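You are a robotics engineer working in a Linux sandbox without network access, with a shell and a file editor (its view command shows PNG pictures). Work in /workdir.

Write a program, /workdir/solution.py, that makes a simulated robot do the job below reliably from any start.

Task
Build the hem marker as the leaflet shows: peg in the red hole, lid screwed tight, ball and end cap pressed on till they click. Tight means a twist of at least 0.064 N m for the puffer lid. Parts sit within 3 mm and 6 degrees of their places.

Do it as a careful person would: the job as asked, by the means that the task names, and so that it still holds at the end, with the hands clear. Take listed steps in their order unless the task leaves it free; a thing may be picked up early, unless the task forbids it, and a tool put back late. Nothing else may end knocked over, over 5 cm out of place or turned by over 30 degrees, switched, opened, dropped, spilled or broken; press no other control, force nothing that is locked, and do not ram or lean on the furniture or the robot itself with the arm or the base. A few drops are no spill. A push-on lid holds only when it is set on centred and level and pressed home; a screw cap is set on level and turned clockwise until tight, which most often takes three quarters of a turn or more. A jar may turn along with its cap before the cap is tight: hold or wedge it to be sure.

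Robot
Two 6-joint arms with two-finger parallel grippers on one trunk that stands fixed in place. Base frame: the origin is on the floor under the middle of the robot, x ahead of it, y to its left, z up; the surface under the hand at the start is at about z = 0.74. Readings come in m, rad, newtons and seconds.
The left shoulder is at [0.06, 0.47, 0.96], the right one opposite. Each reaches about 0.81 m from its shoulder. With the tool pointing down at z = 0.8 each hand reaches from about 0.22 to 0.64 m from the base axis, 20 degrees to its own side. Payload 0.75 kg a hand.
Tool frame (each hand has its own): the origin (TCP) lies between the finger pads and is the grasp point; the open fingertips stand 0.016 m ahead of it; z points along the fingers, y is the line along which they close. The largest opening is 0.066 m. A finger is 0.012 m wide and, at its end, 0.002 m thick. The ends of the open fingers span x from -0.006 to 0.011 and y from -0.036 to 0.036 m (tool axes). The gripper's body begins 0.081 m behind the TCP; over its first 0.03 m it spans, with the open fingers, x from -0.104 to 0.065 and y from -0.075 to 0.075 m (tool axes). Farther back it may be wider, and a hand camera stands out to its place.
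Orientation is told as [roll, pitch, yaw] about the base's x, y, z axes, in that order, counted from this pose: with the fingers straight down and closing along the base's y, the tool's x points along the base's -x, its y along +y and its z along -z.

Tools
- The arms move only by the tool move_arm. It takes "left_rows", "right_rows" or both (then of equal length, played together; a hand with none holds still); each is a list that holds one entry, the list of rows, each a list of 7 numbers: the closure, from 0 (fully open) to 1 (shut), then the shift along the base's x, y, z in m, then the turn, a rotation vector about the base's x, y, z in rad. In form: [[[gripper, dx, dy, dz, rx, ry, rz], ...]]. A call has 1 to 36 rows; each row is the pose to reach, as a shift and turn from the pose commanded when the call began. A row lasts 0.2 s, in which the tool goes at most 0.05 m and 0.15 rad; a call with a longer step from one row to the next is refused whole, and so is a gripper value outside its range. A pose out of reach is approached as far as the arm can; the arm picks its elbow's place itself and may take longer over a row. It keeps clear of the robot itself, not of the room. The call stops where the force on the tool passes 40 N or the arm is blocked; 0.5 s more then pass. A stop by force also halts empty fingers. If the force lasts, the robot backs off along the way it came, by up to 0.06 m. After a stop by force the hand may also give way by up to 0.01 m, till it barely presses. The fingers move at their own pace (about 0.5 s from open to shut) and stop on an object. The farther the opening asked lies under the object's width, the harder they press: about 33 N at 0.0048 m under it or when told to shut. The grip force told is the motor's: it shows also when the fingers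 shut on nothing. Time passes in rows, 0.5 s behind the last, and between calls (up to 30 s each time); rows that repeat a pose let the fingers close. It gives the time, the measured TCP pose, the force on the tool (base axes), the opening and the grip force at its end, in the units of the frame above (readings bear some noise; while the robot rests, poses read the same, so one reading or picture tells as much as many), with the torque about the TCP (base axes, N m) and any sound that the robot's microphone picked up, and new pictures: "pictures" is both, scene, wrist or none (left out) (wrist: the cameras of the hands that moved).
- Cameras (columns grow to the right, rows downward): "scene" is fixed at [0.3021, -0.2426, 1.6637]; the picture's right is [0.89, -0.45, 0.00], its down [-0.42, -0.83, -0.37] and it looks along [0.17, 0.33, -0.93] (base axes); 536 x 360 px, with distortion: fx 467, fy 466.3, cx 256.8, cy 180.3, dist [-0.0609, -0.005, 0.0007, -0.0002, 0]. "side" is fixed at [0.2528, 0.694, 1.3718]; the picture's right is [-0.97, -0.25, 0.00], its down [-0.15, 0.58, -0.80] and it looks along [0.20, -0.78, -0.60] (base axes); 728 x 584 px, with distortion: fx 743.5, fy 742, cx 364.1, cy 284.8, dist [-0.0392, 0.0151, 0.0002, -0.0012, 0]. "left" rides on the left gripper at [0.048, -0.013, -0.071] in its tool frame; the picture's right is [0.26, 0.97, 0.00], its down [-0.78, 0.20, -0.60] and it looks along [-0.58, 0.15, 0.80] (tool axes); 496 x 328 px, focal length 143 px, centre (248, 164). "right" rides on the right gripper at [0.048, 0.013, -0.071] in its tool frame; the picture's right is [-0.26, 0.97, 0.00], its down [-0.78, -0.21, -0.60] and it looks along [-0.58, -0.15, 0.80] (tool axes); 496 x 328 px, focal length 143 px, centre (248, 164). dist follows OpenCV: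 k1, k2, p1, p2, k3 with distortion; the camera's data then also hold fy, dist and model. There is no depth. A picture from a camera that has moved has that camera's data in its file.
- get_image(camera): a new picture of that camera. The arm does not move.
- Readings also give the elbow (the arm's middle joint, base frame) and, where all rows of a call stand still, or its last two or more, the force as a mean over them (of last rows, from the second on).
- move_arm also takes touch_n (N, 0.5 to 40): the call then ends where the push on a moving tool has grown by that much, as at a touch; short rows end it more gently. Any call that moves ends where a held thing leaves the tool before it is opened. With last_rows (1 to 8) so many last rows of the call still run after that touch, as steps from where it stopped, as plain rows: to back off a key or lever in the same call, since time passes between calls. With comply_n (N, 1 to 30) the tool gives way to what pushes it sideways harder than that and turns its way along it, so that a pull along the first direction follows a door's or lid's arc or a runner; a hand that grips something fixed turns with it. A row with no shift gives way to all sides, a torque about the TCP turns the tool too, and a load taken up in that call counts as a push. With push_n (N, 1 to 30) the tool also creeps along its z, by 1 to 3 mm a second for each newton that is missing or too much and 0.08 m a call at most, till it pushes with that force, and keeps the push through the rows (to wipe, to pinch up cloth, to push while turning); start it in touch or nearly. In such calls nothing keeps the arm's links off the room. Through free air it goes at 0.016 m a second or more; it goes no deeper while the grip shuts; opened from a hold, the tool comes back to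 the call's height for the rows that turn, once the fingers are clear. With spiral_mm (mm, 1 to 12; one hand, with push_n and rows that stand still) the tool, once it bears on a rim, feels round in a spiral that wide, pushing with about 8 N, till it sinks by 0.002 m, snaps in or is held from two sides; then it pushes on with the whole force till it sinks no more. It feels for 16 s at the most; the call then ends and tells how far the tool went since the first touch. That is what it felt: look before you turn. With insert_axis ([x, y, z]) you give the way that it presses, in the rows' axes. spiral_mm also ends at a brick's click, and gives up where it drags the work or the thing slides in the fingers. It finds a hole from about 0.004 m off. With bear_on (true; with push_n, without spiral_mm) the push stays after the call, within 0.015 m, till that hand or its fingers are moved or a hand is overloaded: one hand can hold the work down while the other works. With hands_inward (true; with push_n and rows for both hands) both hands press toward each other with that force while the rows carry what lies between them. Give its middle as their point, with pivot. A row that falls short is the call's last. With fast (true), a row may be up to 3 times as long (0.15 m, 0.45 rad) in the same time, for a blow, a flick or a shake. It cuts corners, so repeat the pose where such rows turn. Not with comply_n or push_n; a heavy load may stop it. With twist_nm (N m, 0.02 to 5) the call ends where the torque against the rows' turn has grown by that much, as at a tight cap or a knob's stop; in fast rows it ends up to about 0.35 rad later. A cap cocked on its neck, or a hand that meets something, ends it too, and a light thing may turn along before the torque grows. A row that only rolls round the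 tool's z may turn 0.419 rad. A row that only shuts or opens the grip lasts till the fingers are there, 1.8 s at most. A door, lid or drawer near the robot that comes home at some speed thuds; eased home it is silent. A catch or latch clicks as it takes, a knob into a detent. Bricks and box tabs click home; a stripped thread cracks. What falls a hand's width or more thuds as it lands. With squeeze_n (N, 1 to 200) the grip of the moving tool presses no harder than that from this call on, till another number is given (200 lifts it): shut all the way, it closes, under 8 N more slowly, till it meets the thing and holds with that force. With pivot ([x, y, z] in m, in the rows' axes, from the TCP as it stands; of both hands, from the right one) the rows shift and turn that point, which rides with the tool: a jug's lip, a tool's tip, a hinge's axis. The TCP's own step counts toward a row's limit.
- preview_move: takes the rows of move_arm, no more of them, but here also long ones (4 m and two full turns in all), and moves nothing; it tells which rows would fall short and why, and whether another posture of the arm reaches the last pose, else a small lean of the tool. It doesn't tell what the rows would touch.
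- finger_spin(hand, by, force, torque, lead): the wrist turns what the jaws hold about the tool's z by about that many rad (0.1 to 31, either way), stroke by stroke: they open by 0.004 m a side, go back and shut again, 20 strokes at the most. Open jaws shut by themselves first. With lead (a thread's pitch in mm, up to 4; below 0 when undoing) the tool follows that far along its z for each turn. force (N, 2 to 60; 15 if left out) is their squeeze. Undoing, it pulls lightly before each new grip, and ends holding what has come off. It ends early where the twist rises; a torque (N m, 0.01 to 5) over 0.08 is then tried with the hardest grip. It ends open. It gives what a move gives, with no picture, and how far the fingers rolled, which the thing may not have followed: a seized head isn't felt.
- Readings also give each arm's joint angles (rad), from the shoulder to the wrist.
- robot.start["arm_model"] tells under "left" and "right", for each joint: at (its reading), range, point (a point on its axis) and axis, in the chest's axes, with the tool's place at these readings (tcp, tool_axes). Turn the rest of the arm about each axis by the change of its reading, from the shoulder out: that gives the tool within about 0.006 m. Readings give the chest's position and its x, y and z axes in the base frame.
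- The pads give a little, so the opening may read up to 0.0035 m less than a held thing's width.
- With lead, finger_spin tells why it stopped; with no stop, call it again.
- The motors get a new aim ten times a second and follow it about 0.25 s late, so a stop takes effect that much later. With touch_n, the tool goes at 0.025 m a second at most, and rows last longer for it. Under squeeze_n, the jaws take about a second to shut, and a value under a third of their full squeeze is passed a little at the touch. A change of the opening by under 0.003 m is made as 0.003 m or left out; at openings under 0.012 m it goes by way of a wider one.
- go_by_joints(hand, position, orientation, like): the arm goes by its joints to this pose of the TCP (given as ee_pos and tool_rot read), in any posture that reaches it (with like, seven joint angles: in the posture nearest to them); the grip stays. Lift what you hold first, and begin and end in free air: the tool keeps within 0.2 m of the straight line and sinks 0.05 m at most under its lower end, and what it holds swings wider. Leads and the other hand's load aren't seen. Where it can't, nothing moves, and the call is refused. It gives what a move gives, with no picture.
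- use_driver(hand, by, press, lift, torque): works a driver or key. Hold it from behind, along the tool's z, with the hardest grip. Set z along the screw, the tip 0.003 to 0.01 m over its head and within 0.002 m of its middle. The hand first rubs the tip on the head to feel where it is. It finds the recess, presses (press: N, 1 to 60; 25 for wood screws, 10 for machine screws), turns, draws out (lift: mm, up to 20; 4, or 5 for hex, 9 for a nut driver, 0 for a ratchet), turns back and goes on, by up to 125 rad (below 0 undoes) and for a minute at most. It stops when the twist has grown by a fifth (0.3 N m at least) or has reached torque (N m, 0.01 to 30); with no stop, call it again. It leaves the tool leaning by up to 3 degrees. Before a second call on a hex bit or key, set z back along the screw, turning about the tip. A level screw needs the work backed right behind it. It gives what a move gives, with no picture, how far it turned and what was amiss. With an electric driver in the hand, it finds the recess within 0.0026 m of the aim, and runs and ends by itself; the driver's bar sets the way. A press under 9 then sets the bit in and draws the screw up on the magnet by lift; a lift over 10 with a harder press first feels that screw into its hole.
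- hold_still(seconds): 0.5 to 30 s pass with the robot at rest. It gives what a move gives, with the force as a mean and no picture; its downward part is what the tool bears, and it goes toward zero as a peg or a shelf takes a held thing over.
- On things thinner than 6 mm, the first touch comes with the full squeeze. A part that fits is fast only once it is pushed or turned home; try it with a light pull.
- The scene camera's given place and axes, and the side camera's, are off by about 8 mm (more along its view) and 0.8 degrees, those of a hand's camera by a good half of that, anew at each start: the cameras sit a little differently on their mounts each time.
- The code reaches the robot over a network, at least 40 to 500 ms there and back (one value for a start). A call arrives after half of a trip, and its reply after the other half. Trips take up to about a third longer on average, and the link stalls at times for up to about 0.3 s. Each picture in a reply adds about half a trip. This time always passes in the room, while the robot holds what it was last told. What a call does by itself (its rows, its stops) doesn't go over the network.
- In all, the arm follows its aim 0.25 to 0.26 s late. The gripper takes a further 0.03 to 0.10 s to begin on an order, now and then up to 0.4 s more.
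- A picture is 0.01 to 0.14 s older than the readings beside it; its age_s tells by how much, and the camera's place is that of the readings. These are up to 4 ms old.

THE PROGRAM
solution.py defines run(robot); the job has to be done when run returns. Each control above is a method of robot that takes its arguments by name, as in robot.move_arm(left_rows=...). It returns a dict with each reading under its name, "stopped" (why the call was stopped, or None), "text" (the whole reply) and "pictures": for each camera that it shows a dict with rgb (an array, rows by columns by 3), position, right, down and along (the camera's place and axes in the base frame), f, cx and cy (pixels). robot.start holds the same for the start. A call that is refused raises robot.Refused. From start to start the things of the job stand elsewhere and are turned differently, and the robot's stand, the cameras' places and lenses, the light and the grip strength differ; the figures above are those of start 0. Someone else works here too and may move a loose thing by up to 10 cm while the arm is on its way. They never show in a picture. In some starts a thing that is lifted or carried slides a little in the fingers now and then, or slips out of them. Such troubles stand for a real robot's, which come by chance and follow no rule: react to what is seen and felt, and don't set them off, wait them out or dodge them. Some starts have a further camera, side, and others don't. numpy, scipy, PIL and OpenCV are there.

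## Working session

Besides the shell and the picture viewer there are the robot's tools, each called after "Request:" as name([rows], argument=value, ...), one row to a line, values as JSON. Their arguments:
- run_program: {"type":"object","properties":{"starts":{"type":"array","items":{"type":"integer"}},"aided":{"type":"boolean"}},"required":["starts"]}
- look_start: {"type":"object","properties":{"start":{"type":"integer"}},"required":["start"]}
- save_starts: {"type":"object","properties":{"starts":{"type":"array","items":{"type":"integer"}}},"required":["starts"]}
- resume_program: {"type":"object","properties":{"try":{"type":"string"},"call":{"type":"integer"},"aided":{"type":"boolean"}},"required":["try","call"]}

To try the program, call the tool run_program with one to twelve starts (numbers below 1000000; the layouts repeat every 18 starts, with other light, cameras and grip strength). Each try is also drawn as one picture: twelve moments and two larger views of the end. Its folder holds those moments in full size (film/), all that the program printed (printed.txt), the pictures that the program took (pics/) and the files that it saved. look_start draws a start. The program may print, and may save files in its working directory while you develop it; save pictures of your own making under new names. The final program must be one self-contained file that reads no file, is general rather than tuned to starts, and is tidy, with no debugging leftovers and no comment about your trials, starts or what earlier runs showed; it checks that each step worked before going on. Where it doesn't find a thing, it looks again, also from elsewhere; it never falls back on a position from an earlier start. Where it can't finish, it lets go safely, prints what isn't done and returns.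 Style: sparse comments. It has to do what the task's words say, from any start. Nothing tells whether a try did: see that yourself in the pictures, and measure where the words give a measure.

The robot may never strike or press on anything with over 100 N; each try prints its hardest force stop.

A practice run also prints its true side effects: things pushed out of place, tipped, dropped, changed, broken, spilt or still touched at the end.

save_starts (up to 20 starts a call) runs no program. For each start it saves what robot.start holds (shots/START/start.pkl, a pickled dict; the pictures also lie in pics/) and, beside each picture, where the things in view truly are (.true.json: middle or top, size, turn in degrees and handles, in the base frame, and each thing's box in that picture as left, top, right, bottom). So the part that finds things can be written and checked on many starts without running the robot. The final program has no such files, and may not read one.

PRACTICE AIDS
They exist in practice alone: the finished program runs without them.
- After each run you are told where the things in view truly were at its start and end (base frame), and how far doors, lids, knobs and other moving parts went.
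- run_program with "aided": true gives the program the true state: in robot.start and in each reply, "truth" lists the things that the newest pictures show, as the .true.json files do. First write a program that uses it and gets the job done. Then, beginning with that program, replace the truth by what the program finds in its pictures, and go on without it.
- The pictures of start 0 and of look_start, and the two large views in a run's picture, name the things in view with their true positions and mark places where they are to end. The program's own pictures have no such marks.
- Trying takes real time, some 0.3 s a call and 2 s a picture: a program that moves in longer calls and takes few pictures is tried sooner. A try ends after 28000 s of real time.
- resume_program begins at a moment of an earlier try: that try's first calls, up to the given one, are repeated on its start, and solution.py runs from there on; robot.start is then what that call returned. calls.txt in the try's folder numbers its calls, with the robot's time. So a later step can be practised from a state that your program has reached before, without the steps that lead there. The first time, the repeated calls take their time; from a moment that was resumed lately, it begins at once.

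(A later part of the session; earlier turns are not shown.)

View /workdir/v/a.png

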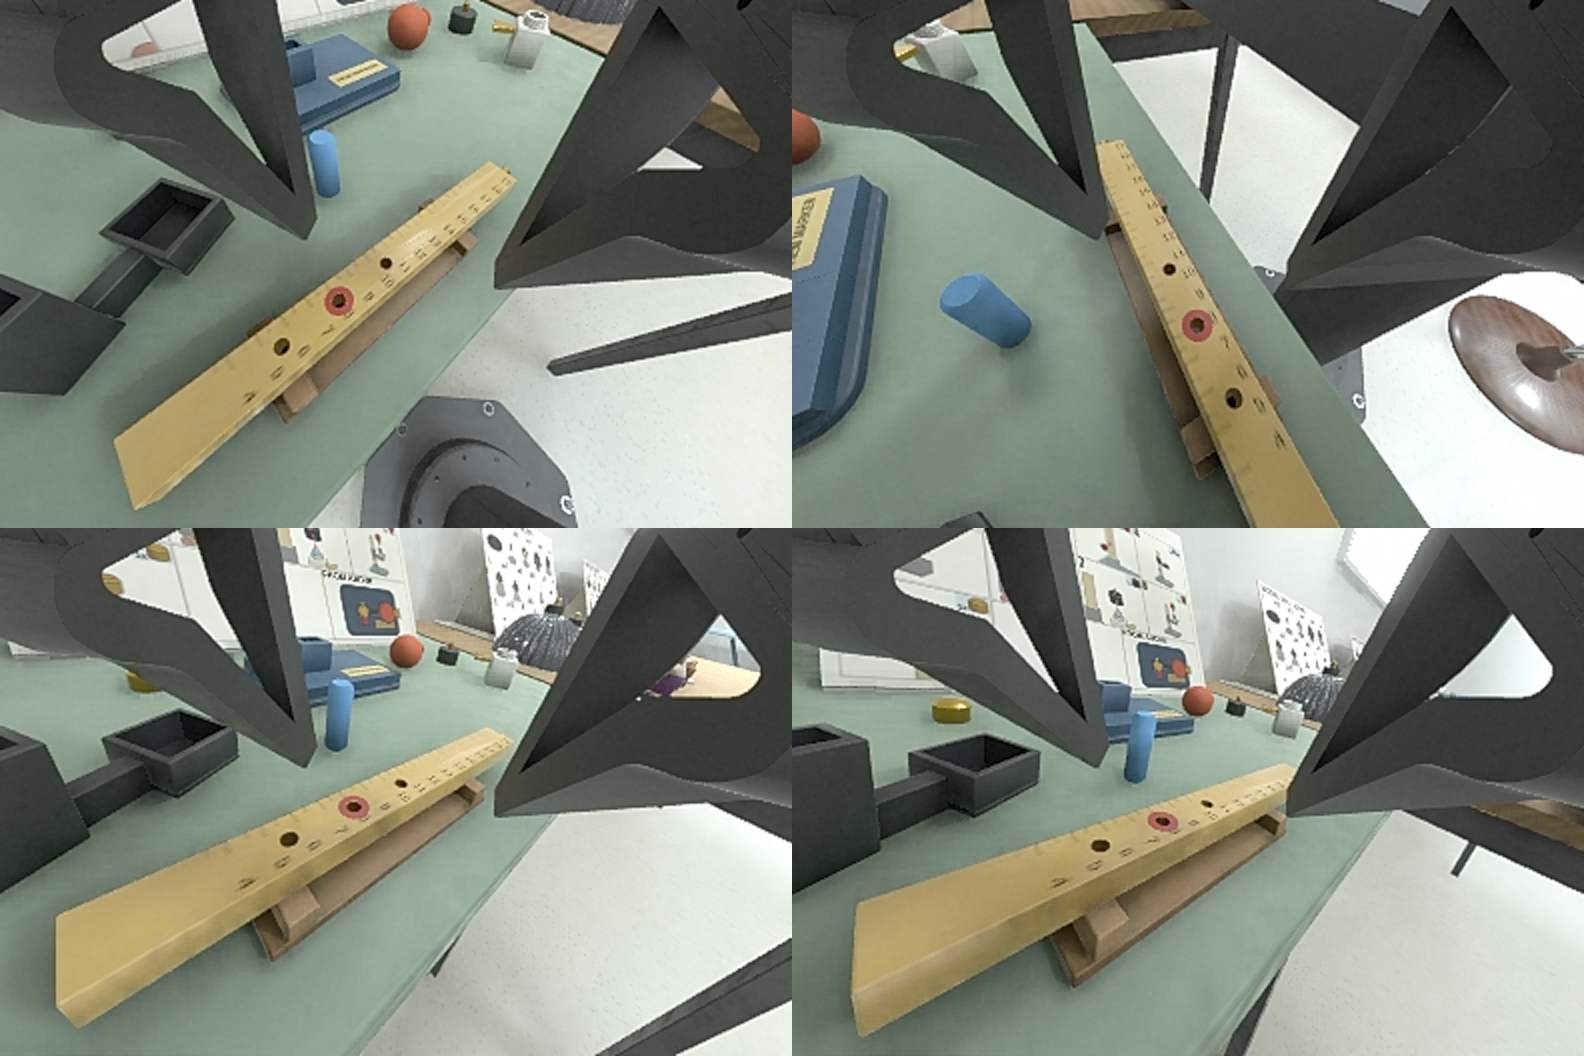

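```bash
cd /workdir; ls -la . src dev; wc -l src/*.py dev/*.py
```

```text
.:
total 56
drwxr-xr-x  9 agent agent  4096 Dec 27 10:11 .
drwxr-xr-x 22 root  root   4096 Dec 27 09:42 ..
drwxr-xr-x  2 agent agent  4096 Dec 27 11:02 dev
drwxr-xr-x  2 agent agent  4096 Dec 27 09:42 pics
drwxr-xr-x 20 agent agent  4096 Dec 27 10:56 runs
drwxr-xr-x 20 agent agent  4096 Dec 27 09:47 shots
-rw-r--r--  1 agent agent 12881 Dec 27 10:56 solution.py
drwxr-xr-x  2 agent agent  4096 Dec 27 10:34 src
drwxr-xr-x  3 agent agent  4096 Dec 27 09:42 start0
drwxr-xr-x  2 agent agent  4096 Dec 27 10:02 v

dev:
total 70136
drwxr-xr-x 2 agent agent     4096 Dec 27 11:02 .
drwxr-xr-x 9 agent agent     4096 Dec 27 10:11 ..
-rw-r--r-- 1 agent agent     1540 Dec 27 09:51 base0.py
-rw-r--r-- 1 agent agent      336 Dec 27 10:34 build.py
-rw-r--r-- 1 agent agent      824 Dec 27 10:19 finger.pkl
-rw-r--r-- 1 agent agent     3406 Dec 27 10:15 fitfinger.py
-rw-r--r-- 1 agent agent     4030 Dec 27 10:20 fitparts.py
-rw-r--r-- 1 agent agent      608 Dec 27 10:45 fric.py
-rw-r--r-- 1 agent agent      926 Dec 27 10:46 fric2.py
-rw-r--r-- 1 agent agent      836 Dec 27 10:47 fric3.py
-rw-r--r-- 1 agent agent     1299 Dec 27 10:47 fric4.py
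-rw-r--r-- 1 agent agent 71649644 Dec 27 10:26 hands.pkl
-rw-r--r-- 1 agent agent      821 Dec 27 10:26 hands.py
-rw-r--r-- 1 agent agent     2006 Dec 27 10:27 hands2.py
-rw-r--r-- 1 agent agent    55686 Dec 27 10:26 hd.pkl
-rw-r--r-- 1 agent agent     1488 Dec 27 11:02 hull.py
-rw-r--r-- 1 agent agent     1180 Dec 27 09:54 kin0.py
-rw-r--r-- 1 agent agent     2948 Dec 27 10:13 lib.py
-rw-r--r-- 1 agent agent     1425 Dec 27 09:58 mv0.py
-rw-r--r-- 1 agent agent     3126 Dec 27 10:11 params.py
-rw-r--r-- 1 agent agent     2056 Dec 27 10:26 parts.pkl
-rw-r--r-- 1 agent agent      347 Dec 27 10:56 servo.py
-rw-r--r-- 1 agent agent     1412 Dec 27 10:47 sheet.py
-rw-r--r-- 1 agent agent      401 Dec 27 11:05 t.py
-rw-r--r-- 1 agent agent      970 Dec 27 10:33 topdown.py
-rw-r--r-- 1 agent agent     2666 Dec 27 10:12 tri.py
-rw-r--r-- 1 agent agent     2371 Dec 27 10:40 x_fric.py
-rw-r--r-- 1 agent agent     1449 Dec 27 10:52 x_rep.py
-rw-r--r-- 1 agent agent     3517 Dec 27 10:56 x_servo.py

src:
total 40
drwxr-xr-x 2 agent agent  4096 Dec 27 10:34 .
drwxr-xr-x 9 agent agent  4096 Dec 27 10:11 ..
-rw-r--r-- 1 agent agent  5034 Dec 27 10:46 a_geometry.py
-rw-r--r-- 1 agent agent 14103 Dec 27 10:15 c_vision.py
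-rw-r--r-- 1 agent agent  4328 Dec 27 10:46 d_kinematics.py
  165 src/a_geometry.py
  287 src/c_vision.py
   96 src/d_kinematics.py
   35 dev/base0.py
    5 dev/build.py
   46 dev/fitfinger.py
   71 dev/fitparts.py
   10 dev/fric.py
   13 dev/fric2.py
   16 dev/fric3.py
   18 dev/fric4.py
   15 dev/hands.py
   28 dev/hands2.py
   21 dev/hull.py
   24 dev/kin0.py
   58 dev/lib.py
   28 dev/mv0.py
   31 dev/params.py
    5 dev/servo.py
   25 dev/sheet.py
    8 dev/t.py
   17 dev/topdown.py
   38 dev/tri.py
   39 dev/x_fric.py
   27 dev/x_rep.py
   59 dev/x_servo.py
 1185 total
```

```bash
cd /workdir; cat src/a_geometry.py src/c_vision.py
```

```text
import cv2
import numpy as np
from scipy.spatial import ConvexHull

MM = 1e-3
DEG = np.pi / 180
EX, EY, EZ = np.eye(3)
TABLE = 0.74


class Trouble(Exception):
    pass


# ---------------------------------------------------------------- geometry

def unit(v):
    return np.asarray(v, float) / np.linalg.norm(v)


def turn(v):
    return cv2.Rodrigues(np.asarray(v, float))[0]


def rotvec(R):
    v = np.array([R[2, 1] - R[1, 2], R[0, 2] - R[2, 0], R[1, 0] - R[0, 1]]) / 2
    s, c = np.linalg.norm(v), (R[0, 0] + R[1, 1] + R[2, 2] - 1) / 2
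    if c < -0.999:
        return cv2.Rodrigues(np.ascontiguousarray(R))[0].ravel()
    return v * (np.arctan2(s, c) / s) if s > 1e-9 else v


def frame(p=(0, 0, 0), R=None):
    T = np.eye(4)
    T[:3, 3] = p
    if R is not None:
        T[:3, :3] = R
    return T


def spin(v):
    return frame(R=turn(v))


def inv(T):
    return frame(-T[:3, :3].T @ T[:3, 3], T[:3, :3].T)


def apply(T, X):
    return np.asarray(X) @ T[:3, :3].T + T[:3, 3]


def nudge(T, xi):
    return T @ frame(xi[:3], turn(xi[3:]))


def gap(A, B):
    D = inv(A) @ B
    return np.r_[D[:3, 3], rotvec(D[:3, :3])]


def offset(A, B):
    """The shift and turn from A to B in the base's axes."""
    return np.r_[B[:3, 3] - A[:3, 3], rotvec(B[:3, :3] @ A[:3, :3].T)]


def blend(A, B, t):
    return nudge(A, gap(A, B) * t)


def shifted(T, d):
    return frame(T[:3, 3] + d, T[:3, :3])


def heading(v):
    return np.arctan2(v[1], v[0])


def wrap(a):
    return (a + np.pi) % (2 * np.pi) - np.pi


def swing(a, b):
    """The smallest rotation that takes direction a to direction b."""
    n = np.cross(a, b)
    s = np.linalg.norm(n)
    return turn(n / s * np.arctan2(s, a @ b)) if s > 1e-9 else np.eye(3)


class Solid:
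    """A convex piece of a shape."""

    def __init__(self, points, colour, creases=True, outlined=True):
        self.points, self.colour = np.asarray(points, float), colour
        hull = ConvexHull(self.points)
        normals = hull.equations[:, :3]
        self.planes = hull.equations[np.unique(hull.equations.round(6), axis=0, return_index=True)[1]]
        face, k = np.nonzero(hull.neighbors > np.arange(len(normals))[:, None])
        n1, n2 = normals[face], normals[hull.neighbors[face, k]]
        bend = (n1 * n2).sum(1)
        keep = (bend < 0.9999) & outlined
        self.ends = np.c_[hull.simplices[face, (k + 1) % 3], hull.simplices[face, (k + 2) % 3]][keep]
        self.n1, self.n2, self.sharp = n1[keep], n2[keep], (bend[keep] < 0.6) & creases
        self.centre = (self.points.min(0) + self.points.max(0)) / 2
        self.radius = np.linalg.norm(self.points - self.centre, axis=1).max()

    def edges(self, eye):
        """Vertex pairs of the edges that face the eye, and which of them are outline."""
        to_eye = eye - self.points[self.ends[:, 0]]
        f1, f2 = (self.n1 * to_eye).sum(1) > 0, (self.n2 * to_eye).sum(1) > 0
        use = (f1 != f2) | (self.sharp & f1)
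        return self.ends[use], (f1 != f2)[use]

    def hides(self, eye, X, grow):
        """Which of the points X lie behind or in this solid, seen from the eye."""
        ray = X - eye
        t = np.clip(ray @ (self.centre - eye) / (ray * ray).sum(1), 0, 1)
        near = np.linalg.norm(eye + ray * t[:, None] - self.centre, axis=1) < self.radius + 2 * max(grow, 0)
        if near.any():
            room = grow - self.planes[:, :3] @ eye - self.planes[:, 3]
            rate = ray[near] @ self.planes[:, :3].T
            cross = room / np.where(np.abs(rate) < 1e-12, 1e-12, rate)
            enter = np.where(rate < 0, cross, 0).max(1)
            near[near] = enter < np.where(rate >= 0, cross, 1).min(1).clip(max=1)
        return near

    def distance(self, X):
        return (X @ self.planes[:, :3].T + self.planes[:, 3]).max(1)


class Mark:
    """A closed line on a flat face: a label's border or the rim of a hole."""

    def __init__(self, points, normal, colour=None):
        self.points, self.normal, self.colour = np.asarray(points, float), np.asarray(normal, float), colour
        self.centre = self.points.mean(0)
        n = np.arange(len(self.points))
        self.ends = np.c_[n, np.roll(n, -1)]

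    def edges(self, eye):
        facing = self.normal @ unit(eye - self.centre) > 0.25
        ends = self.ends if facing else self.ends[:0]
        return ends, np.full(len(ends), self.colour is not None)


def box(x, y, z, colour, **options):
    return Solid(np.array([(a, b, c) for a in x for b in y for c in z]) * MM, colour, **options)


def circle(r, z, n=24):
    a = (np.arange(n) + 0.5) * 2 * np.pi / n
    r = r * (1 + (np.pi / n) ** 2 / 3)
    return np.c_[r * np.cos(a), r * np.sin(a), np.full(n, z)] * MM


def lathe(profile, colour, n=24, **options):
    return Solid(np.vstack([circle(r, z, n) for r, z in profile]), colour, **options)


def oblong(x, y, z, colour=None):
    return Mark(np.array([(x[0], y[0], z), (x[1], y[0], z), (x[1], y[1], z), (x[0], y[1], z)]) * MM, EZ, colour)


def both(v, mid=0.0):
    return mid - v, mid + v


# ---------------------------------------------------------------- vision

TABLE_RGB = np.array([95., 121., 99.])


def ramp(x, lo, hi):
    return np.clip((x - lo) / (hi - lo), 0, 1)


class View:
    """A picture, undistorted and balanced on the green table, and what is to be seen in it."""

    def __init__(self, picture, gain=None):
        rgb = np.asarray(picture['rgb'])[..., :3].astype(np.float32)
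        self.f = np.array([picture['f'], picture.get('fy', picture['f'])], float)
        self.c = np.array([picture['cx'], picture['cy']], float) - 0.5
        if picture.get('dist') is not None:
            K = np.array([[self.f[0], 0, self.c[0]], [0, self.f[1], self.c[1]], [0, 0, 1]])
            rgb = cv2.undistort(rgb, K, np.asarray(picture['dist'], float))
        u, _, vt = np.linalg.svd(np.array([picture[k] for k in ('right', 'down', 'along')], float).T)
        self.told = frame(picture['position'], u @ vt)
        self.size = np.array(rgb.shape[1::-1])
        self.gain = self.balance(rgb, gain)
        self.rgb = rgb * self.gain
        soft = cv2.GaussianBlur(self.rgb, (0, 0), 0.6) + 8
        self.light = np.log(soft.mean(2) / (TABLE_RGB.mean() + 8))
        self.red, self.blue = np.log(soft[..., 0] / soft[..., 1]), np.log(soft[..., 2] / soft[..., 1])
        self.maps = {}
        self.camera, self.bodies = [self.told], []

    @staticmethod
    def balance(rgb, gain):
        px = cv2.blur(rgb, (5, 5))[::3, ::3].reshape(-1, 3) + 1
        a, b = np.log(px[:, 0] / px[:, 1]), np.log(px[:, 2] / px[:, 1])
        green = (a < -0.09) & (b < -0.06) & (a + b < -0.3) & (a > -0.5) & (b > -0.5) & (px[:, 1] > 45)
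        if green.mean() < 0.02:
            return np.ones(3, np.float32) if gain is None else gain
        return (TABLE_RGB / np.median(px[green], axis=0)).astype(np.float32)

    def like(self, colour):
        """How well each pixel fits a colour, from 0 to 1."""
        if colour not in self.maps:
            l, a, b = self.light, self.red, self.blue
            grey = ramp(np.hypot(a, b), 0.24, 0.13)
            self.maps[colour] = {
                'table': lambda: ramp(np.hypot(a + 0.22, b + 0.18), 0.19, 0.11) * ramp(l, -1.1, -0.8),
                'navy': lambda: ramp(b, -0.04, 0.14) * ramp(a, -0.04, -0.16),
                'sky': lambda: ramp(b, 0.0, 0.22) * ramp(a, -0.28, -0.45) * ramp(l, -0.75, -0.45),
                'wood': lambda: ramp(a, -0.1, 0.1) * ramp(a, 0.55, 0.4) * ramp(b, -0.2, -0.42),
                'brass': lambda: ramp(a, -0.14, 0.06) * ramp(a, 0.6, 0.45) * ramp(b, -0.22, -0.55),
                'red': lambda: ramp(a, 0.1, 0.6) * ramp(b + 0.45 * a, -0.2, 0.1),
                'orange': lambda: ramp(a, 0.2, 0.65) * ramp(b, 0.0, -0.2),
                'white': lambda: grey * ramp(l, -0.45, 0.0),
                'steel': lambda: grey,
                'void': lambda: ramp(cv2.medianBlur((l * 60 + 160).clip(0, 255).astype(np.uint8), 21) / 60 - 160 / 60 - l, 0.08, 0.4),
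                'black': lambda: ramp(l, -0.3, -0.65) * ramp(np.hypot(a, b), 0.28, 0.16),
            }[colour]().astype(np.float32)
        return self.maps[colour]

    def pixels(self, Xc):
        return Xc[..., :2] / np.maximum(Xc[..., 2:], 1e-4) * self.f + self.c

    def project(self, chain, X):
        return self.pixels(apply(inv(product(self.camera)) @ product(chain), X))

    def ray(self, uv):
        return np.r_[(np.asarray(uv) - self.c) / self.f, 1]


def sample(image, uv):
    flat = np.asarray(uv, np.float32).reshape(-1, 2)
    pad = -len(flat) % 256
    grid = np.vstack([flat, np.zeros((pad, 2), np.float32)]).reshape(-1, 256, 2)
    out = cv2.remap(image, grid, None, cv2.INTER_LINEAR, borderMode=cv2.BORDER_REPLICATE)
    return out.reshape((-1,) + image.shape[2:])[:len(flat)].reshape(np.shape(uv)[:-1] + image.shape[2:])


class Pose:
    """An estimate of a pose, with what is believed of it before the pictures at hand."""

    def __init__(self, T, shift, twist):
        self.T = T
        self.loosen(shift, twist)

    def loosen(self, shift, twist):
        self.mean = self.T.copy()
        self.info = np.diag(1 / np.r_[np.broadcast_to(shift, 3), np.broadcast_to(twist, 3)] ** 2)

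    def rest_on(self, shift, twist):
        """Free to slide and turn on a level top, and little else."""
        self.loosen((shift, shift, 0.15 * MM), (0.1 * DEG, 0.1 * DEG, twist))
        R = np.kron(np.eye(2), self.T[:3, :3])
        self.info = R.T @ self.info @ R


def product(chain):
    T = np.eye(4)
    for link in chain:
        T = T @ (link.T if isinstance(link, Pose) else link)
    return T


class Body:
    """A shape at the end of a chain of poses; one that is not fitted only hides others."""

    def __init__(self, name, shape, chain, fitted=True, grow=0.3 * MM):
        self.name, self.shape, self.chain, self.fitted, self.grow = name, shape, chain, fitted, grow


class Outline:
    """Points along the edges of a body that a view should show."""

    def __init__(self, view, body, spacing=2.0):
        self.view, self.body = view, body
        to_world = product(view.camera)
        M = inv(to_world) @ product(body.chain)
        eye = inv(M)[:3, 3]
        rows = []
        for k, piece in enumerate(body.shape):
            ends, rim = piece.edges(eye)
            a, b = piece.points[ends[:, 0]], piece.points[ends[:, 1]]
            ca, cb = apply(M, a), apply(M, b)
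            length = np.linalg.norm(view.pixels(ca) - view.pixels(cb), axis=1)
            front = np.maximum(ca[:, 2], cb[:, 2]) > 0.01
            count = np.where(front, np.clip(np.round(length / spacing), 1, 80), 0).astype(int)
            i = np.repeat(np.arange(len(ends)), count)
            t = (np.arange(len(i)) - np.repeat(np.cumsum(count) - count, count) + 0.5) / count[i]
            weight = np.minimum(length[i] / count[i] / spacing, 1)
            rows.append(np.c_[a[i] + (b - a)[i] * t[:, None], (b - a)[i], np.tile(piece.centre, (len(i), 1)),
                              weight, rim[i], np.full(len(i), k), ends[i], t])
        rows = np.vstack(rows)
        Xc = apply(M, rows[:, :3])
        uv = view.pixels(Xc)
        rows = rows[(Xc[:, 2] > 0.015) & (uv > 3).all(1) & (uv < view.size - 4).all(1)]
        for other in view.bodies:
            N = inv(product(other.chain)) @ to_world
            for k, piece in enumerate(other.shape):
                if len(rows) and isinstance(piece, Solid):
                    hidden = piece.hides(N[:3, 3], apply(N @ M, rows[:, :3]), -0.1 * MM if other is body else other.grow)
                    rows = rows[~hidden | ((rows[:, 11] == k) & (other is body))]
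        self.rows, self.X = rows, rows[:, :3]
        self.weight, self.rim, self.piece = rows[:, 9], rows[:, 10] > 0, rows[:, 11].astype(int)
        Xc = apply(M, self.X)
        self.uv = view.pixels(Xc)
        along = view.pixels(apply(M, self.X + rows[:, 3:6] * 1e-3)) - self.uv
        normal = along[:, ::-1] * (1, -1) / (np.linalg.norm(along, axis=1, keepdims=True) + 1e-12)
        inward = view.pixels(apply(M, self.X + (rows[:, 6:9] - self.X) * 1e-3)) - self.uv
        self.normal = normal * np.where((normal * inward).sum(1) > 0, -1, 1)[:, None]
        self.target, self.trust = self.uv, np.zeros(len(rows))

    def contrast(self, uv, reach=1.4):
        """At places uv (points by candidates by 2): how much more of its colour lies inside than outside."""
        out = np.zeros(uv.shape[:2], np.float32)
        colours = np.array([str(piece.colour) for piece in self.body.shape])[self.piece]
        for colour in set(colours[self.rim]):
            i = self.rim & (colours == colour)
            step, like = self.normal[i, None] * reach, self.view.like(colour)
            out[i] = sample(like, uv[i] - step) - sample(like, uv[i] + step)
        return out

    def thin_out(self, most=200):
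        pick = np.nonzero(self.rim)[0]
        pick = pick[::len(pick) // most + 1]
        for name in ('rows', 'X', 'weight', 'rim', 'piece', 'uv', 'normal', 'target', 'trust'):
            setattr(self, name, getattr(self, name)[pick])
        return self.weight.sum() >= 4

    def slide(self, radius):
        """Finds the shift of the whole outline in the picture that fits best."""
        if not self.thin_out():
            return 0.0
        step = max(1.0, radius / 14)
        g = np.arange(-radius, radius + 0.1, step)
        shifts = np.stack(np.meshgrid(g, g), -1).reshape(-1, 2)
        fit = self.weight @ self.contrast(self.uv[:, None] + shifts, 1.0 + 0.6 * step) / self.weight.sum()
        best = np.argmax(fit * (1 - 0.15 * (shifts ** 2).sum(1) / radius ** 2))
        self.target = self.uv + shifts[best]
        self.trust = self.weight * ramp(fit[best], 0.08, 0.25)
        return float(fit[best])

    def snap(self, radius):
        """Finds for each point the nearest fitting edge in the picture."""
        if not len(self.uv):
            return
        s = np.arange(-radius - 1, radius + 1.01, 0.5)
        line = self.uv[:, None] + self.normal[:, None] * s[:, None]
        side = self.normal[:, None, ::-1] * (0.7, -0.7)
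        rgb = (sample(self.view.rgb, line + side) + sample(self.view.rgb, line - side)) / 2
        slope = np.linalg.norm(rgb[:, 2:] - rgb[:, :-2], axis=2)
        level = rgb[:, 1:-1].mean(2)[:, 1:-1]
        before, mid, after = slope[:, :-2], slope[:, 1:-1], slope[:, 2:]
        s = s[2:-2]
        strength = ramp(mid / (level + 25), 0.03, 0.22) * (mid >= before) * (mid > after)
        match = np.where(self.rim[:, None], 0.35 + 0.65 * ramp(self.contrast(line[:, 2:-2]), -0.05, 0.45), 0.7)
        worth = np.sqrt(strength) * match
        i, k = np.arange(len(line)), np.argmax(worth * np.exp(-0.7 * (s / radius) ** 2), axis=1)
        bend = np.minimum(before + after - 2 * mid, -1e-6)[i, k]
        offset = s[k] + 0.25 * np.clip((before - after)[i, k] / bend, -2, 2)
        self.target = self.uv + self.normal * offset[:, None]
        self.trust = self.weight * worth[i, k]

    def equations(self):
        """Misses along the normals in pixels, and their change with each pose in the chains."""
        view = self.view
        C, X = product(view.camera), apply(product(self.body.chain), self.X)
        Xc = apply(inv(C), X)
        miss = ((view.pixels(Xc) - self.target) * self.normal).sum(1)
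        g = self.normal * view.f / Xc[:, 2:]
        g = np.c_[g, -(g * Xc[:, :2]).sum(1) / Xc[:, 2]] @ C[:3, :3].T
        slopes = {}
        for sign, chain in ((1, self.body.chain), (-1, view.camera)):
            for k, link in enumerate(chain):
                if isinstance(link, Pose):
                    W = product(chain[:k + 1])
                    local = g @ W[:3, :3]
                    slopes[link] = slopes.get(link, 0) + sign * np.c_[local, np.cross(apply(inv(W), X), local)]
        return miss, slopes

    def quality(self):
        """The share of the outline that lies on an edge of the picture."""
        if not len(self.uv):
            return 0.0
        hit = (np.abs(self.equations()[0]) < 0.9) & (self.trust > 0.25 * self.weight)
        share = self.weight * np.where(self.rim, 1, 0.3)
        return float(share @ hit / share.sum())


def adjust(outlines, free, tolerance, noise=0.8, rounds=3):
    """Moves the free poses so that the outlines meet their targets; returns the covariance."""
    slot = {pose: slice(6 * k, 6 * k + 6) for k, pose in enumerate(free)}
    for _ in range(rounds):
        H, b = np.zeros((6 * len(free),) * 2), np.zeros(6 * len(free))
        for pose, k in slot.items():
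            H[k, k] += pose.info
            b[k] -= pose.info @ gap(pose.mean, pose.T)
        for outline in outlines:
            if not outline.trust.any():
                continue
            miss, slopes = outline.equations()
            w = outline.trust / (1 + (miss / tolerance) ** 2) ** 2 / noise ** 2 / (1 + outline.trust.sum() / 200)
            J = np.zeros((len(miss), len(b)))
            for pose, slope in slopes.items():
                if pose in slot:
                    J[:, slot[pose]] = slope
            H += J.T @ (J * w[:, None])
            b -= J.T @ (w * miss)
        step = np.linalg.solve(H, b)
        for pose, k in slot.items():
            pose.T = nudge(pose.T, step[k])
    return np.linalg.inv(H)


def hunt(views, pose, spread, count=2500):
    """Searches widely round a pose for where the outlines fit the colours best; returns that fit."""
    spread, rng, best = np.array(spread, float), np.random.default_rng(0), 0.0
    for reach in (2.2, 1.6, 1.3):
        tries = rng.uniform(-1, 1, (count, 6)) * spread
        tries[0] = 0
        total, weight, centre = 0, 1e-9, pose.T
        for view in views:
            for body in view.bodies:
                if not (body.fitted and any(link is pose for link in body.chain + view.camera)):
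                    continue
                outline = Outline(view, body)
                if outline.thin_out():
                    slope = []
                    for xi in np.eye(6) * 1e-4:
                        pose.T = nudge(centre, xi)
                        slope.append(view.project(body.chain, outline.X) - outline.uv)
                    pose.T = centre
                    uv = outline.uv[:, None] + np.tensordot(tries * 1e4, slope, 1).transpose(1, 0, 2)
                    total, weight = total + outline.weight @ outline.contrast(uv, reach), weight + outline.weight.sum()
        pose.T, best = nudge(centre, tries[np.argmax(total)]), float(np.max(total) / weight)
        spread, count = spread * 0.3, 500
    return best


def fit(views, free, slides=(), snaps=(4, 3, 2, 1.5, 1.5)):
    """Fits the free poses to the views, coarsely by colour, then by edges."""
    for k, radius in enumerate(tuple(slides) + tuple(snaps)):
        outlines = [Outline(view, body) for view in views for body in view.bodies if body.fitted]
        for outline in outlines:
            outline.slide(radius) if k < len(slides) else outline.snap(radius)
        cover = adjust(outlines, free, radius * (0.7 if k < len(slides) else 0.6), 2.5 if k < len(slides) else 0.8)
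    return outlines, cover
```

```bash
cd /workdir; cat src/d_kinematics.py dev/x_servo.py dev/params.py
```

```text
# ---------------------------------------------------------------- kinematics

JOINTS = [0, 1, 3, 4, 5, 6]
JOINT_AXES = (2, 1, 1, 0, 1, 0)
DOWN = np.diag([-1., 1., -1.])
FLANGE = frame(R=np.array([[0., 0, 1], [0, 1, 0], [-1, 0, 0]]))


def about(axis, angle):
    """Poses that turn by each angle about a coordinate axis."""
    angle = np.asarray(angle, float)
    T = np.zeros(angle.shape + (4, 4))
    i, j = (axis + 1) % 3, (axis + 2) % 3
    T[..., axis, axis] = T[..., 3, 3] = 1
    T[..., i, i] = T[..., j, j] = np.cos(angle)
    T[..., j, i] = np.sin(angle)
    T[..., i, j] = -T[..., j, i]
    return T


def read_pose(reply, side):
    roll, pitch, yaw = reply[side + '_tool_rot']
    return frame(reply[side + '_ee_pos'], (about(2, yaw) @ about(1, pitch) @ about(0, roll))[:3, :3] @ DOWN)


class Kinematics:
    """An arm as its motors report it. Angles: azimuth, shoulder, elbow, forearm roll, wrist bend, hand roll."""

    def __init__(self, start, side):
        model, chest = start['arm_model'][side], np.round(start['chest position'], 2)
        point = np.array(model['point'])[JOINTS] + chest
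        tool = frame(np.array(model['tcp']) + chest, np.array(model['tool_axes']).T)
        self.shoulder = point[1]
        self.upper, self.fore, self.hand = np.linalg.norm(np.diff([*point[[1, 2, 4]], tool[:3, 3]], axis=0), axis=1)
        at = np.array(model['at'])[JOINTS]
        q = self.solve(tool)[0]
        if at[4] < 0:
            q = self.flipped(q)
        self.sign = np.sign((self.axes(self.links(q)) * np.array(model['axis'])[JOINTS]).sum(1))
        self.zero = wrap(q - self.sign * at)
        self.limits = np.sort(self.zero + self.sign * np.array(model['range'])[JOINTS].T, axis=0)

    @staticmethod
    def flipped(q):
        return np.r_[q[:3], wrap(q[3] + np.pi), -q[4], wrap(q[5] + np.pi)]

    def links(self, q):
        """The frames of the six links and of the tool."""
        q = np.asarray(q, float)
        T, out = frame(self.shoulder), []
        for k, length in enumerate((0, 0, self.upper, 0, self.fore, 0)):
            T = T @ frame((length, 0, 0)) @ about(JOINT_AXES[k], q[..., k])
            out.append(T)
        return np.stack(out + [T @ frame((self.hand, 0, 0)) @ FLANGE], -3)

    def tool(self, q):
        return self.links(q)[..., 6, :, :]

    @staticmethod
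    def axes(links):
        return links[range(6), :3, JOINT_AXES]

    def jacobian(self, q):
        links = self.links(q)
        axes = self.axes(links)
        return np.vstack([np.cross(axes, links[6, :3, 3] - links[:6, :3, 3]).T, axes.T])

    def solve(self, T):
        """Angles for tool poses, elbow up and wrist bent forward, and the wrist's distance from the shoulder."""
        d = T[..., :3, 3] - self.hand * T[..., :3, 2] - self.shoulder
        a, b, r = self.upper, self.fore, np.linalg.norm(d, axis=-1)
        azimuth = np.arctan2(d[..., 1], d[..., 0])
        shoulder = -np.arcsin(d[..., 2] / r) - np.arccos(np.clip((a * a + r * r - b * b) / (2 * a * r), -1, 1))
        elbow = np.arccos(np.clip((r * r - a * a - b * b) / (2 * a * b), -1, 1))
        M = about(1, -shoulder - elbow) @ about(2, -azimuth) @ T @ FLANGE.T
        return np.stack([azimuth, shoulder, elbow, np.arctan2(M[..., 1, 0], -M[..., 2, 0]),
                         np.arccos(np.clip(M[..., 0, 0], -1, 1)), np.arctan2(M[..., 0, 1], M[..., 0, 2])], -1), r

    def read(self, reply, side):
        """The angles that agree best with the joint readings and the tool pose reading."""
        q = self.zero + self.sign * np.array(reply[side + '_joint angles'])[JOINTS]
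        weight = 1 / np.array([0.12 * MM] * 3 + [0.9e-3] * 3)
        J = self.jacobian(q) * weight[:, None]
        miss = offset(self.tool(q), read_pose(reply, side)) * weight
        return q + np.linalg.solve(J.T @ J + np.eye(6) / 0.6e-3 ** 2, J.T @ miss)

    def load(self, q):
        """Roughly the torques that the arm's weight puts on its joints."""
        links = self.links(q)
        axes, torque = self.axes(links), np.zeros(6)
        for k, mass, at in ((1, 0.8, (0.2, 0, 0)), (2, 0.73, (0.19, 0, 0)), (4, 0.11, (0.03, 0, 0)), (6, 0.7, (-0.01, 0, -0.1))):
            n = min(k + 1, 6)
            torque[:n] += (axes[:n] * np.cross(apply(links[k], at) - links[:n, :3, 3], -9.81 * mass * EZ)).sum(1)
        return torque
import pickle
SAG=np.array([0,-2.7,-2.5,-6,-6.5,0])*1e-3
class Servo:
    def __init__(s,K,o,side,aim):
        s.K,s.side,s.aim=K,side,aim; s.q=K.read(o,side); s.c=np.zeros(6); s.w=np.zeros(6); s.last=np.zeros(6)
    def edges(s,q):
        g=s.K.load(q); mid=SAG*g+s.c; band=np.array([5,1.5+1.4*abs(g[1]),6.5,2.4,1.3,5])*1e-3+s.w
        return mid-band,mid+band
    def aims(s,qs):
        out=[]; q=s.q; aim=s.aim
        for k,n in enumerate(qs):
            lo,hi=s.edges(n); d=n-q; mv=np.abs(d)>2e-4
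            aim=np.where(mv,n+np.where(d>0,hi,lo),np.clip(aim,q+lo,q+hi))
            if k==0: out.append(aim-np.where(mv,d,0))
            q=np.where(mv,n,q); out.append(aim)
        return np.array(out)
    def shift(s,p,n=2):
        lo,hi=s.edges(s.q); T0=s.K.tool(s.aim); Ji=np.linalg.inv(s.K.jacobian(s.aim))[:,:3]; J=s.K.jacobian(s.q)[:3]; want=p-s.K.tool(s.q)[:3,3]; x=want.copy()
        for i in range(200):
            a=s.aim+Ji@x; x=x+0.7*(want-J@(np.clip(s.q,a-hi,a-lo)-s.q))
        return np.array([s.K.solve(shifted(T0,x*t))[0] for t in np.arange(1,n+1)/n])
    def rows(s,aims):
        T0=s.K.tool(s.aim); s.aim=aims[-1]
        return [[[0.]+list(map(float,offset(T0,T))) for T in s.K.tool(aims)]]
    def update(s,o):
        q=s.K.read(o,s.side); lo,hi=s.edges(q); e=s.aim-q; d=q-s.q; want=np.clip(s.q,s.aim-hi,s.aim-lo)-s.q
        way=np.where(np.abs(want)>2e-4,np.sign(want),np.where(np.abs(d)>1.5e-3,np.sign(d),0)); r=np.where(way>0,e-hi,np.where(way<0,e-lo,0))
        turned=way*s.last<0; s.w+=0.2*way*r*turned; s.c+=np.where(turned,0.6,0.75)*r; s.last=np.where(way!=0,way,s.last); s.q=q
def run(robot):
    np.set_printoptions(suppress=True, precision=2, linewidth=180)
    rng=np.random.default_rng(int(abs(robot.start['left_ee_pos'][0])*1e4)); S=('left','right'); K={s:Kinematics(robot.start,s) for s in S}; V={}; log=[]
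    for s in S:
        p=[0.35,0.25 if s=='left' else -0.25,1.0]; o=robot.go_by_joints(hand=s,position=p,orientation=[0,0,0]); V[s]=Servo(K[s],o,s,K[s].solve(frame(p,DOWN))[0])
    def play(aims,tag,goal=None):
        n=max(len(a) for a in aims.values())+1
        o=robot.move_arm(**{s+'_rows':V[s].rows(np.vstack([a]+[a[-1]]*(n-len(a)))) for s,a in aims.items()})
        for s in S:
            V[s].update(o)
            if goal: log.append((tag,s,offset(goal[s],K[s].tool(V[s].q))*1e3,V[s].c*1e3,V[s].w*1e3))
    def to(goal,tag,n=3,mode={}):
        t=np.arange(1,n+1)/n; t=t*t*(3-2*t)
        play({s:V[s].shift(goal[s][:3,3]) if mode.get(s) else V[s].aims(V[s].q+np.outer(t,K[s].solve(goal[s])[0]-V[s].q)) for s in S},tag,goal)
    for k in range(8):
        goal={}
        for s in S:
            sg=1 if s=='left' else -1
            while 1:
                p=[rng.uniform(0.42,0.6),sg*rng.uniform(0.14,0.2),rng.uniform(0.88,0.94)]
                T=frame(p,turn(rng.normal(0,0.25,3)*[1,1,0]+[-0.3*sg,-0.3,0])@turn([0,0,rng.uniform(-1,1)])@DOWN); q,r=K[s].solve(T)
                if 0.48<r<0.57 and 0.35<q[4]<1.9 and abs(q[3])<1.0 and T[2,2]<-0.75: break
            goal[s]=T
        up=lambda h:{s:shifted(goal[s],EZ*h*MM) for s in S}
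        to(up(25),'big',30); to(up(10),'near',4)
        mode={s:(k+i)%2 for i,s in enumerate(S)}
        for j,h in enumerate((7,5,3.5,2,0.5,-1,-4,-10)):
            if j==2: goal={s:shifted(goal[s],rng.normal(0,0.7*MM,3)*[1,1,0]) for s in S}
            to(up(h),f'{j}',2,mode)
            for i in(1,2): log[-i]=(log[-i][0]+'AB'[mode[log[-i][1]]],)+log[-i][1:]
    pickle.dump(log,open('log.pkl','wb'))
import numpy as np
P = dict(
 f_h0=8., f_r=10., f_ux=61., f_uy=41., f_h1=18., f_sx=-30., f_ox=15.5, f_oy=11.5, f_ix=10.5, f_iy=6.5, f_h=40., f_lx=27., f_ly=-27., f_lw=29., f_lh=9., f_bx=65., f_by=45.,
 r_w=10., r_t=6., r_l=190., r_sr=3., r_sl=198., r_h0=55., r_h1=77., r_h2=100., r_hr=3., r_ring=6.,
 p_r=8., p_h=12., p_cr=4.5, p_ch=16., p_pr=2.7, p_l=43., p_tr=1.8,
 s_ox=13.5, s_oy=9.5, s_ix=10.5, s_iy=6.5, s_h=42., s_c=58., s_co=18.5, s_ci=15.5, s_ch=24., s_aw=5., s_a0=1., s_a1=14.,
 j_w=15., j_h=35., j_nr=11., j_nh=44., j_br=8., j_x1=36., j_y0=4., j_y1=11., j_z0=26., j_z1=32.,
 c_r=7., c_l=44., c_tr=5.5, c_th=41., c_br=5.5, c_bh=3.,
 l_r=14.7, l_h=18., l_sr=3., l_sh=29.,
 b_r=19.3, b_z=30., b_l=20., b_nr=7.5, b_lr=8.5, b_lh=3.,
 e_r=11., e_h=11., e_r1=8., e_h1=14.3, e_top=16.,
)
def shapes(P, G):
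    box,lathe,oblong,both,Mark,Solid,circle,MM=[G[k] for k in 'box lathe oblong both Mark Solid circle MM'.split()]
    p=type('p',(),P); EY=np.array([0,1.,0]); EZ=np.array([0,0,1.])
    arc=[(sx*(p.f_bx-p.f_r+p.f_r*np.cos(a)),sy*(p.f_by-p.f_r+p.f_r*np.sin(a)),z) for sx in(-1,1) for sy in(-1,1) for a in np.linspace(0,np.pi/2,5) for z in (0,p.f_h0)]
    def hole(r,z,col=None,y=None): return Mark(circle(r,0,16)[:,[0,2,1]]+np.array([0,-p.r_t,z])*MM,-EY,col)
    S={}
    S['foot']=[Solid(np.array(arc)*MM,'navy'), box(both(p.f_ux),both(p.f_uy),(p.f_h0-1,p.f_h1),'navy'), box(both(p.f_ox,p.f_sx),both(p.f_oy),(p.f_h1,p.f_h),'navy'),
        oblong(both(p.f_ix,p.f_sx),both(p.f_iy),p.f_h), oblong(both(p.f_lw,p.f_lx),both(p.f_lh,p.f_ly),p.f_h1,'wood')]
    S['rule']=[box(both(p.r_w),both(p.r_t),(0,p.r_l),'wood'), lathe([(p.r_sr,p.r_l-1),(p.r_sr,p.r_sl)],'brass',12), hole(p.r_hr,p.r_h0),hole(p.r_hr,p.r_h1),hole(p.r_hr,p.r_h2),hole(p.r_ring,p.r_h1,'red')]
    S['peg']=[lathe([(p.p_r,0),(p.p_r,p.p_h)],'red'), lathe([(p.p_cr,p.p_h-1),(p.p_cr,p.p_ch)],'steel',16), lathe([(p.p_pr,p.p_ch-1),(p.p_pr,p.p_l-1.5),(p.p_tr,p.p_l)],'steel',12,creases=False)]
    S['slider']=[box(both(p.s_ox),both(p.s_oy),(0,p.s_h),'black'), box(both(p.s_co,p.s_c),both(p.s_co),(0,p.s_ch),'black'), box((p.s_ox-1,p.s_c-p.s_co+1),both(p.s_aw),(p.s_a0,p.s_a1),'black'),
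        oblong(both(p.s_ix),both(p.s_iy),p.s_h), oblong(both(p.s_ci,p.s_c),both(p.s_ci),p.s_ch)]
    S['puffer']=[box(both(p.j_w),both(p.j_w),(0,p.j_h),'white'), lathe([(p.j_nr,p.j_h-1),(p.j_nr,p.j_nh)],'white'), Mark(circle(p.j_br,p.j_nh),EZ),
        Solid(np.array([(x,s*y,z) for x,y in((p.j_w-0.5,p.j_y0),(p.j_x1,p.j_y1)) for s in(-1,1) for z in(p.j_z0,p.j_z1)])*MM,'brass')]
    S['cartridge']=[lathe([(p.c_br,0),(p.c_r,p.c_bh),(p.c_r,p.c_th),(p.c_tr,p.c_l)],'sky',creases=False)]
    S['lid']=[lathe([(p.l_r,0),(p.l_r,p.l_h)],'black',32), lathe([(p.l_sr,p.l_h-1),(p.l_sr,p.l_sh)],'brass',12,creases=False)]
    S['ball']=[lathe([(p.b_r*np.sin(a),p.b_z-p.b_l*np.cos(a)) for a in np.linspace(0.15,np.pi-0.15,16)],'orange',32,creases=False), lathe([(p.b_nr,1),(p.b_nr,14)],'orange',creases=False), lathe([(p.b_lr,0),(p.b_lr,p.b_lh)],'orange',creases=False)]
    S['cap']=[lathe([(p.e_r,0),(p.e_r,p.e_h),(p.e_r1,p.e_h1),(3,p.e_top)],'brass',creases=False)]
    return S
```

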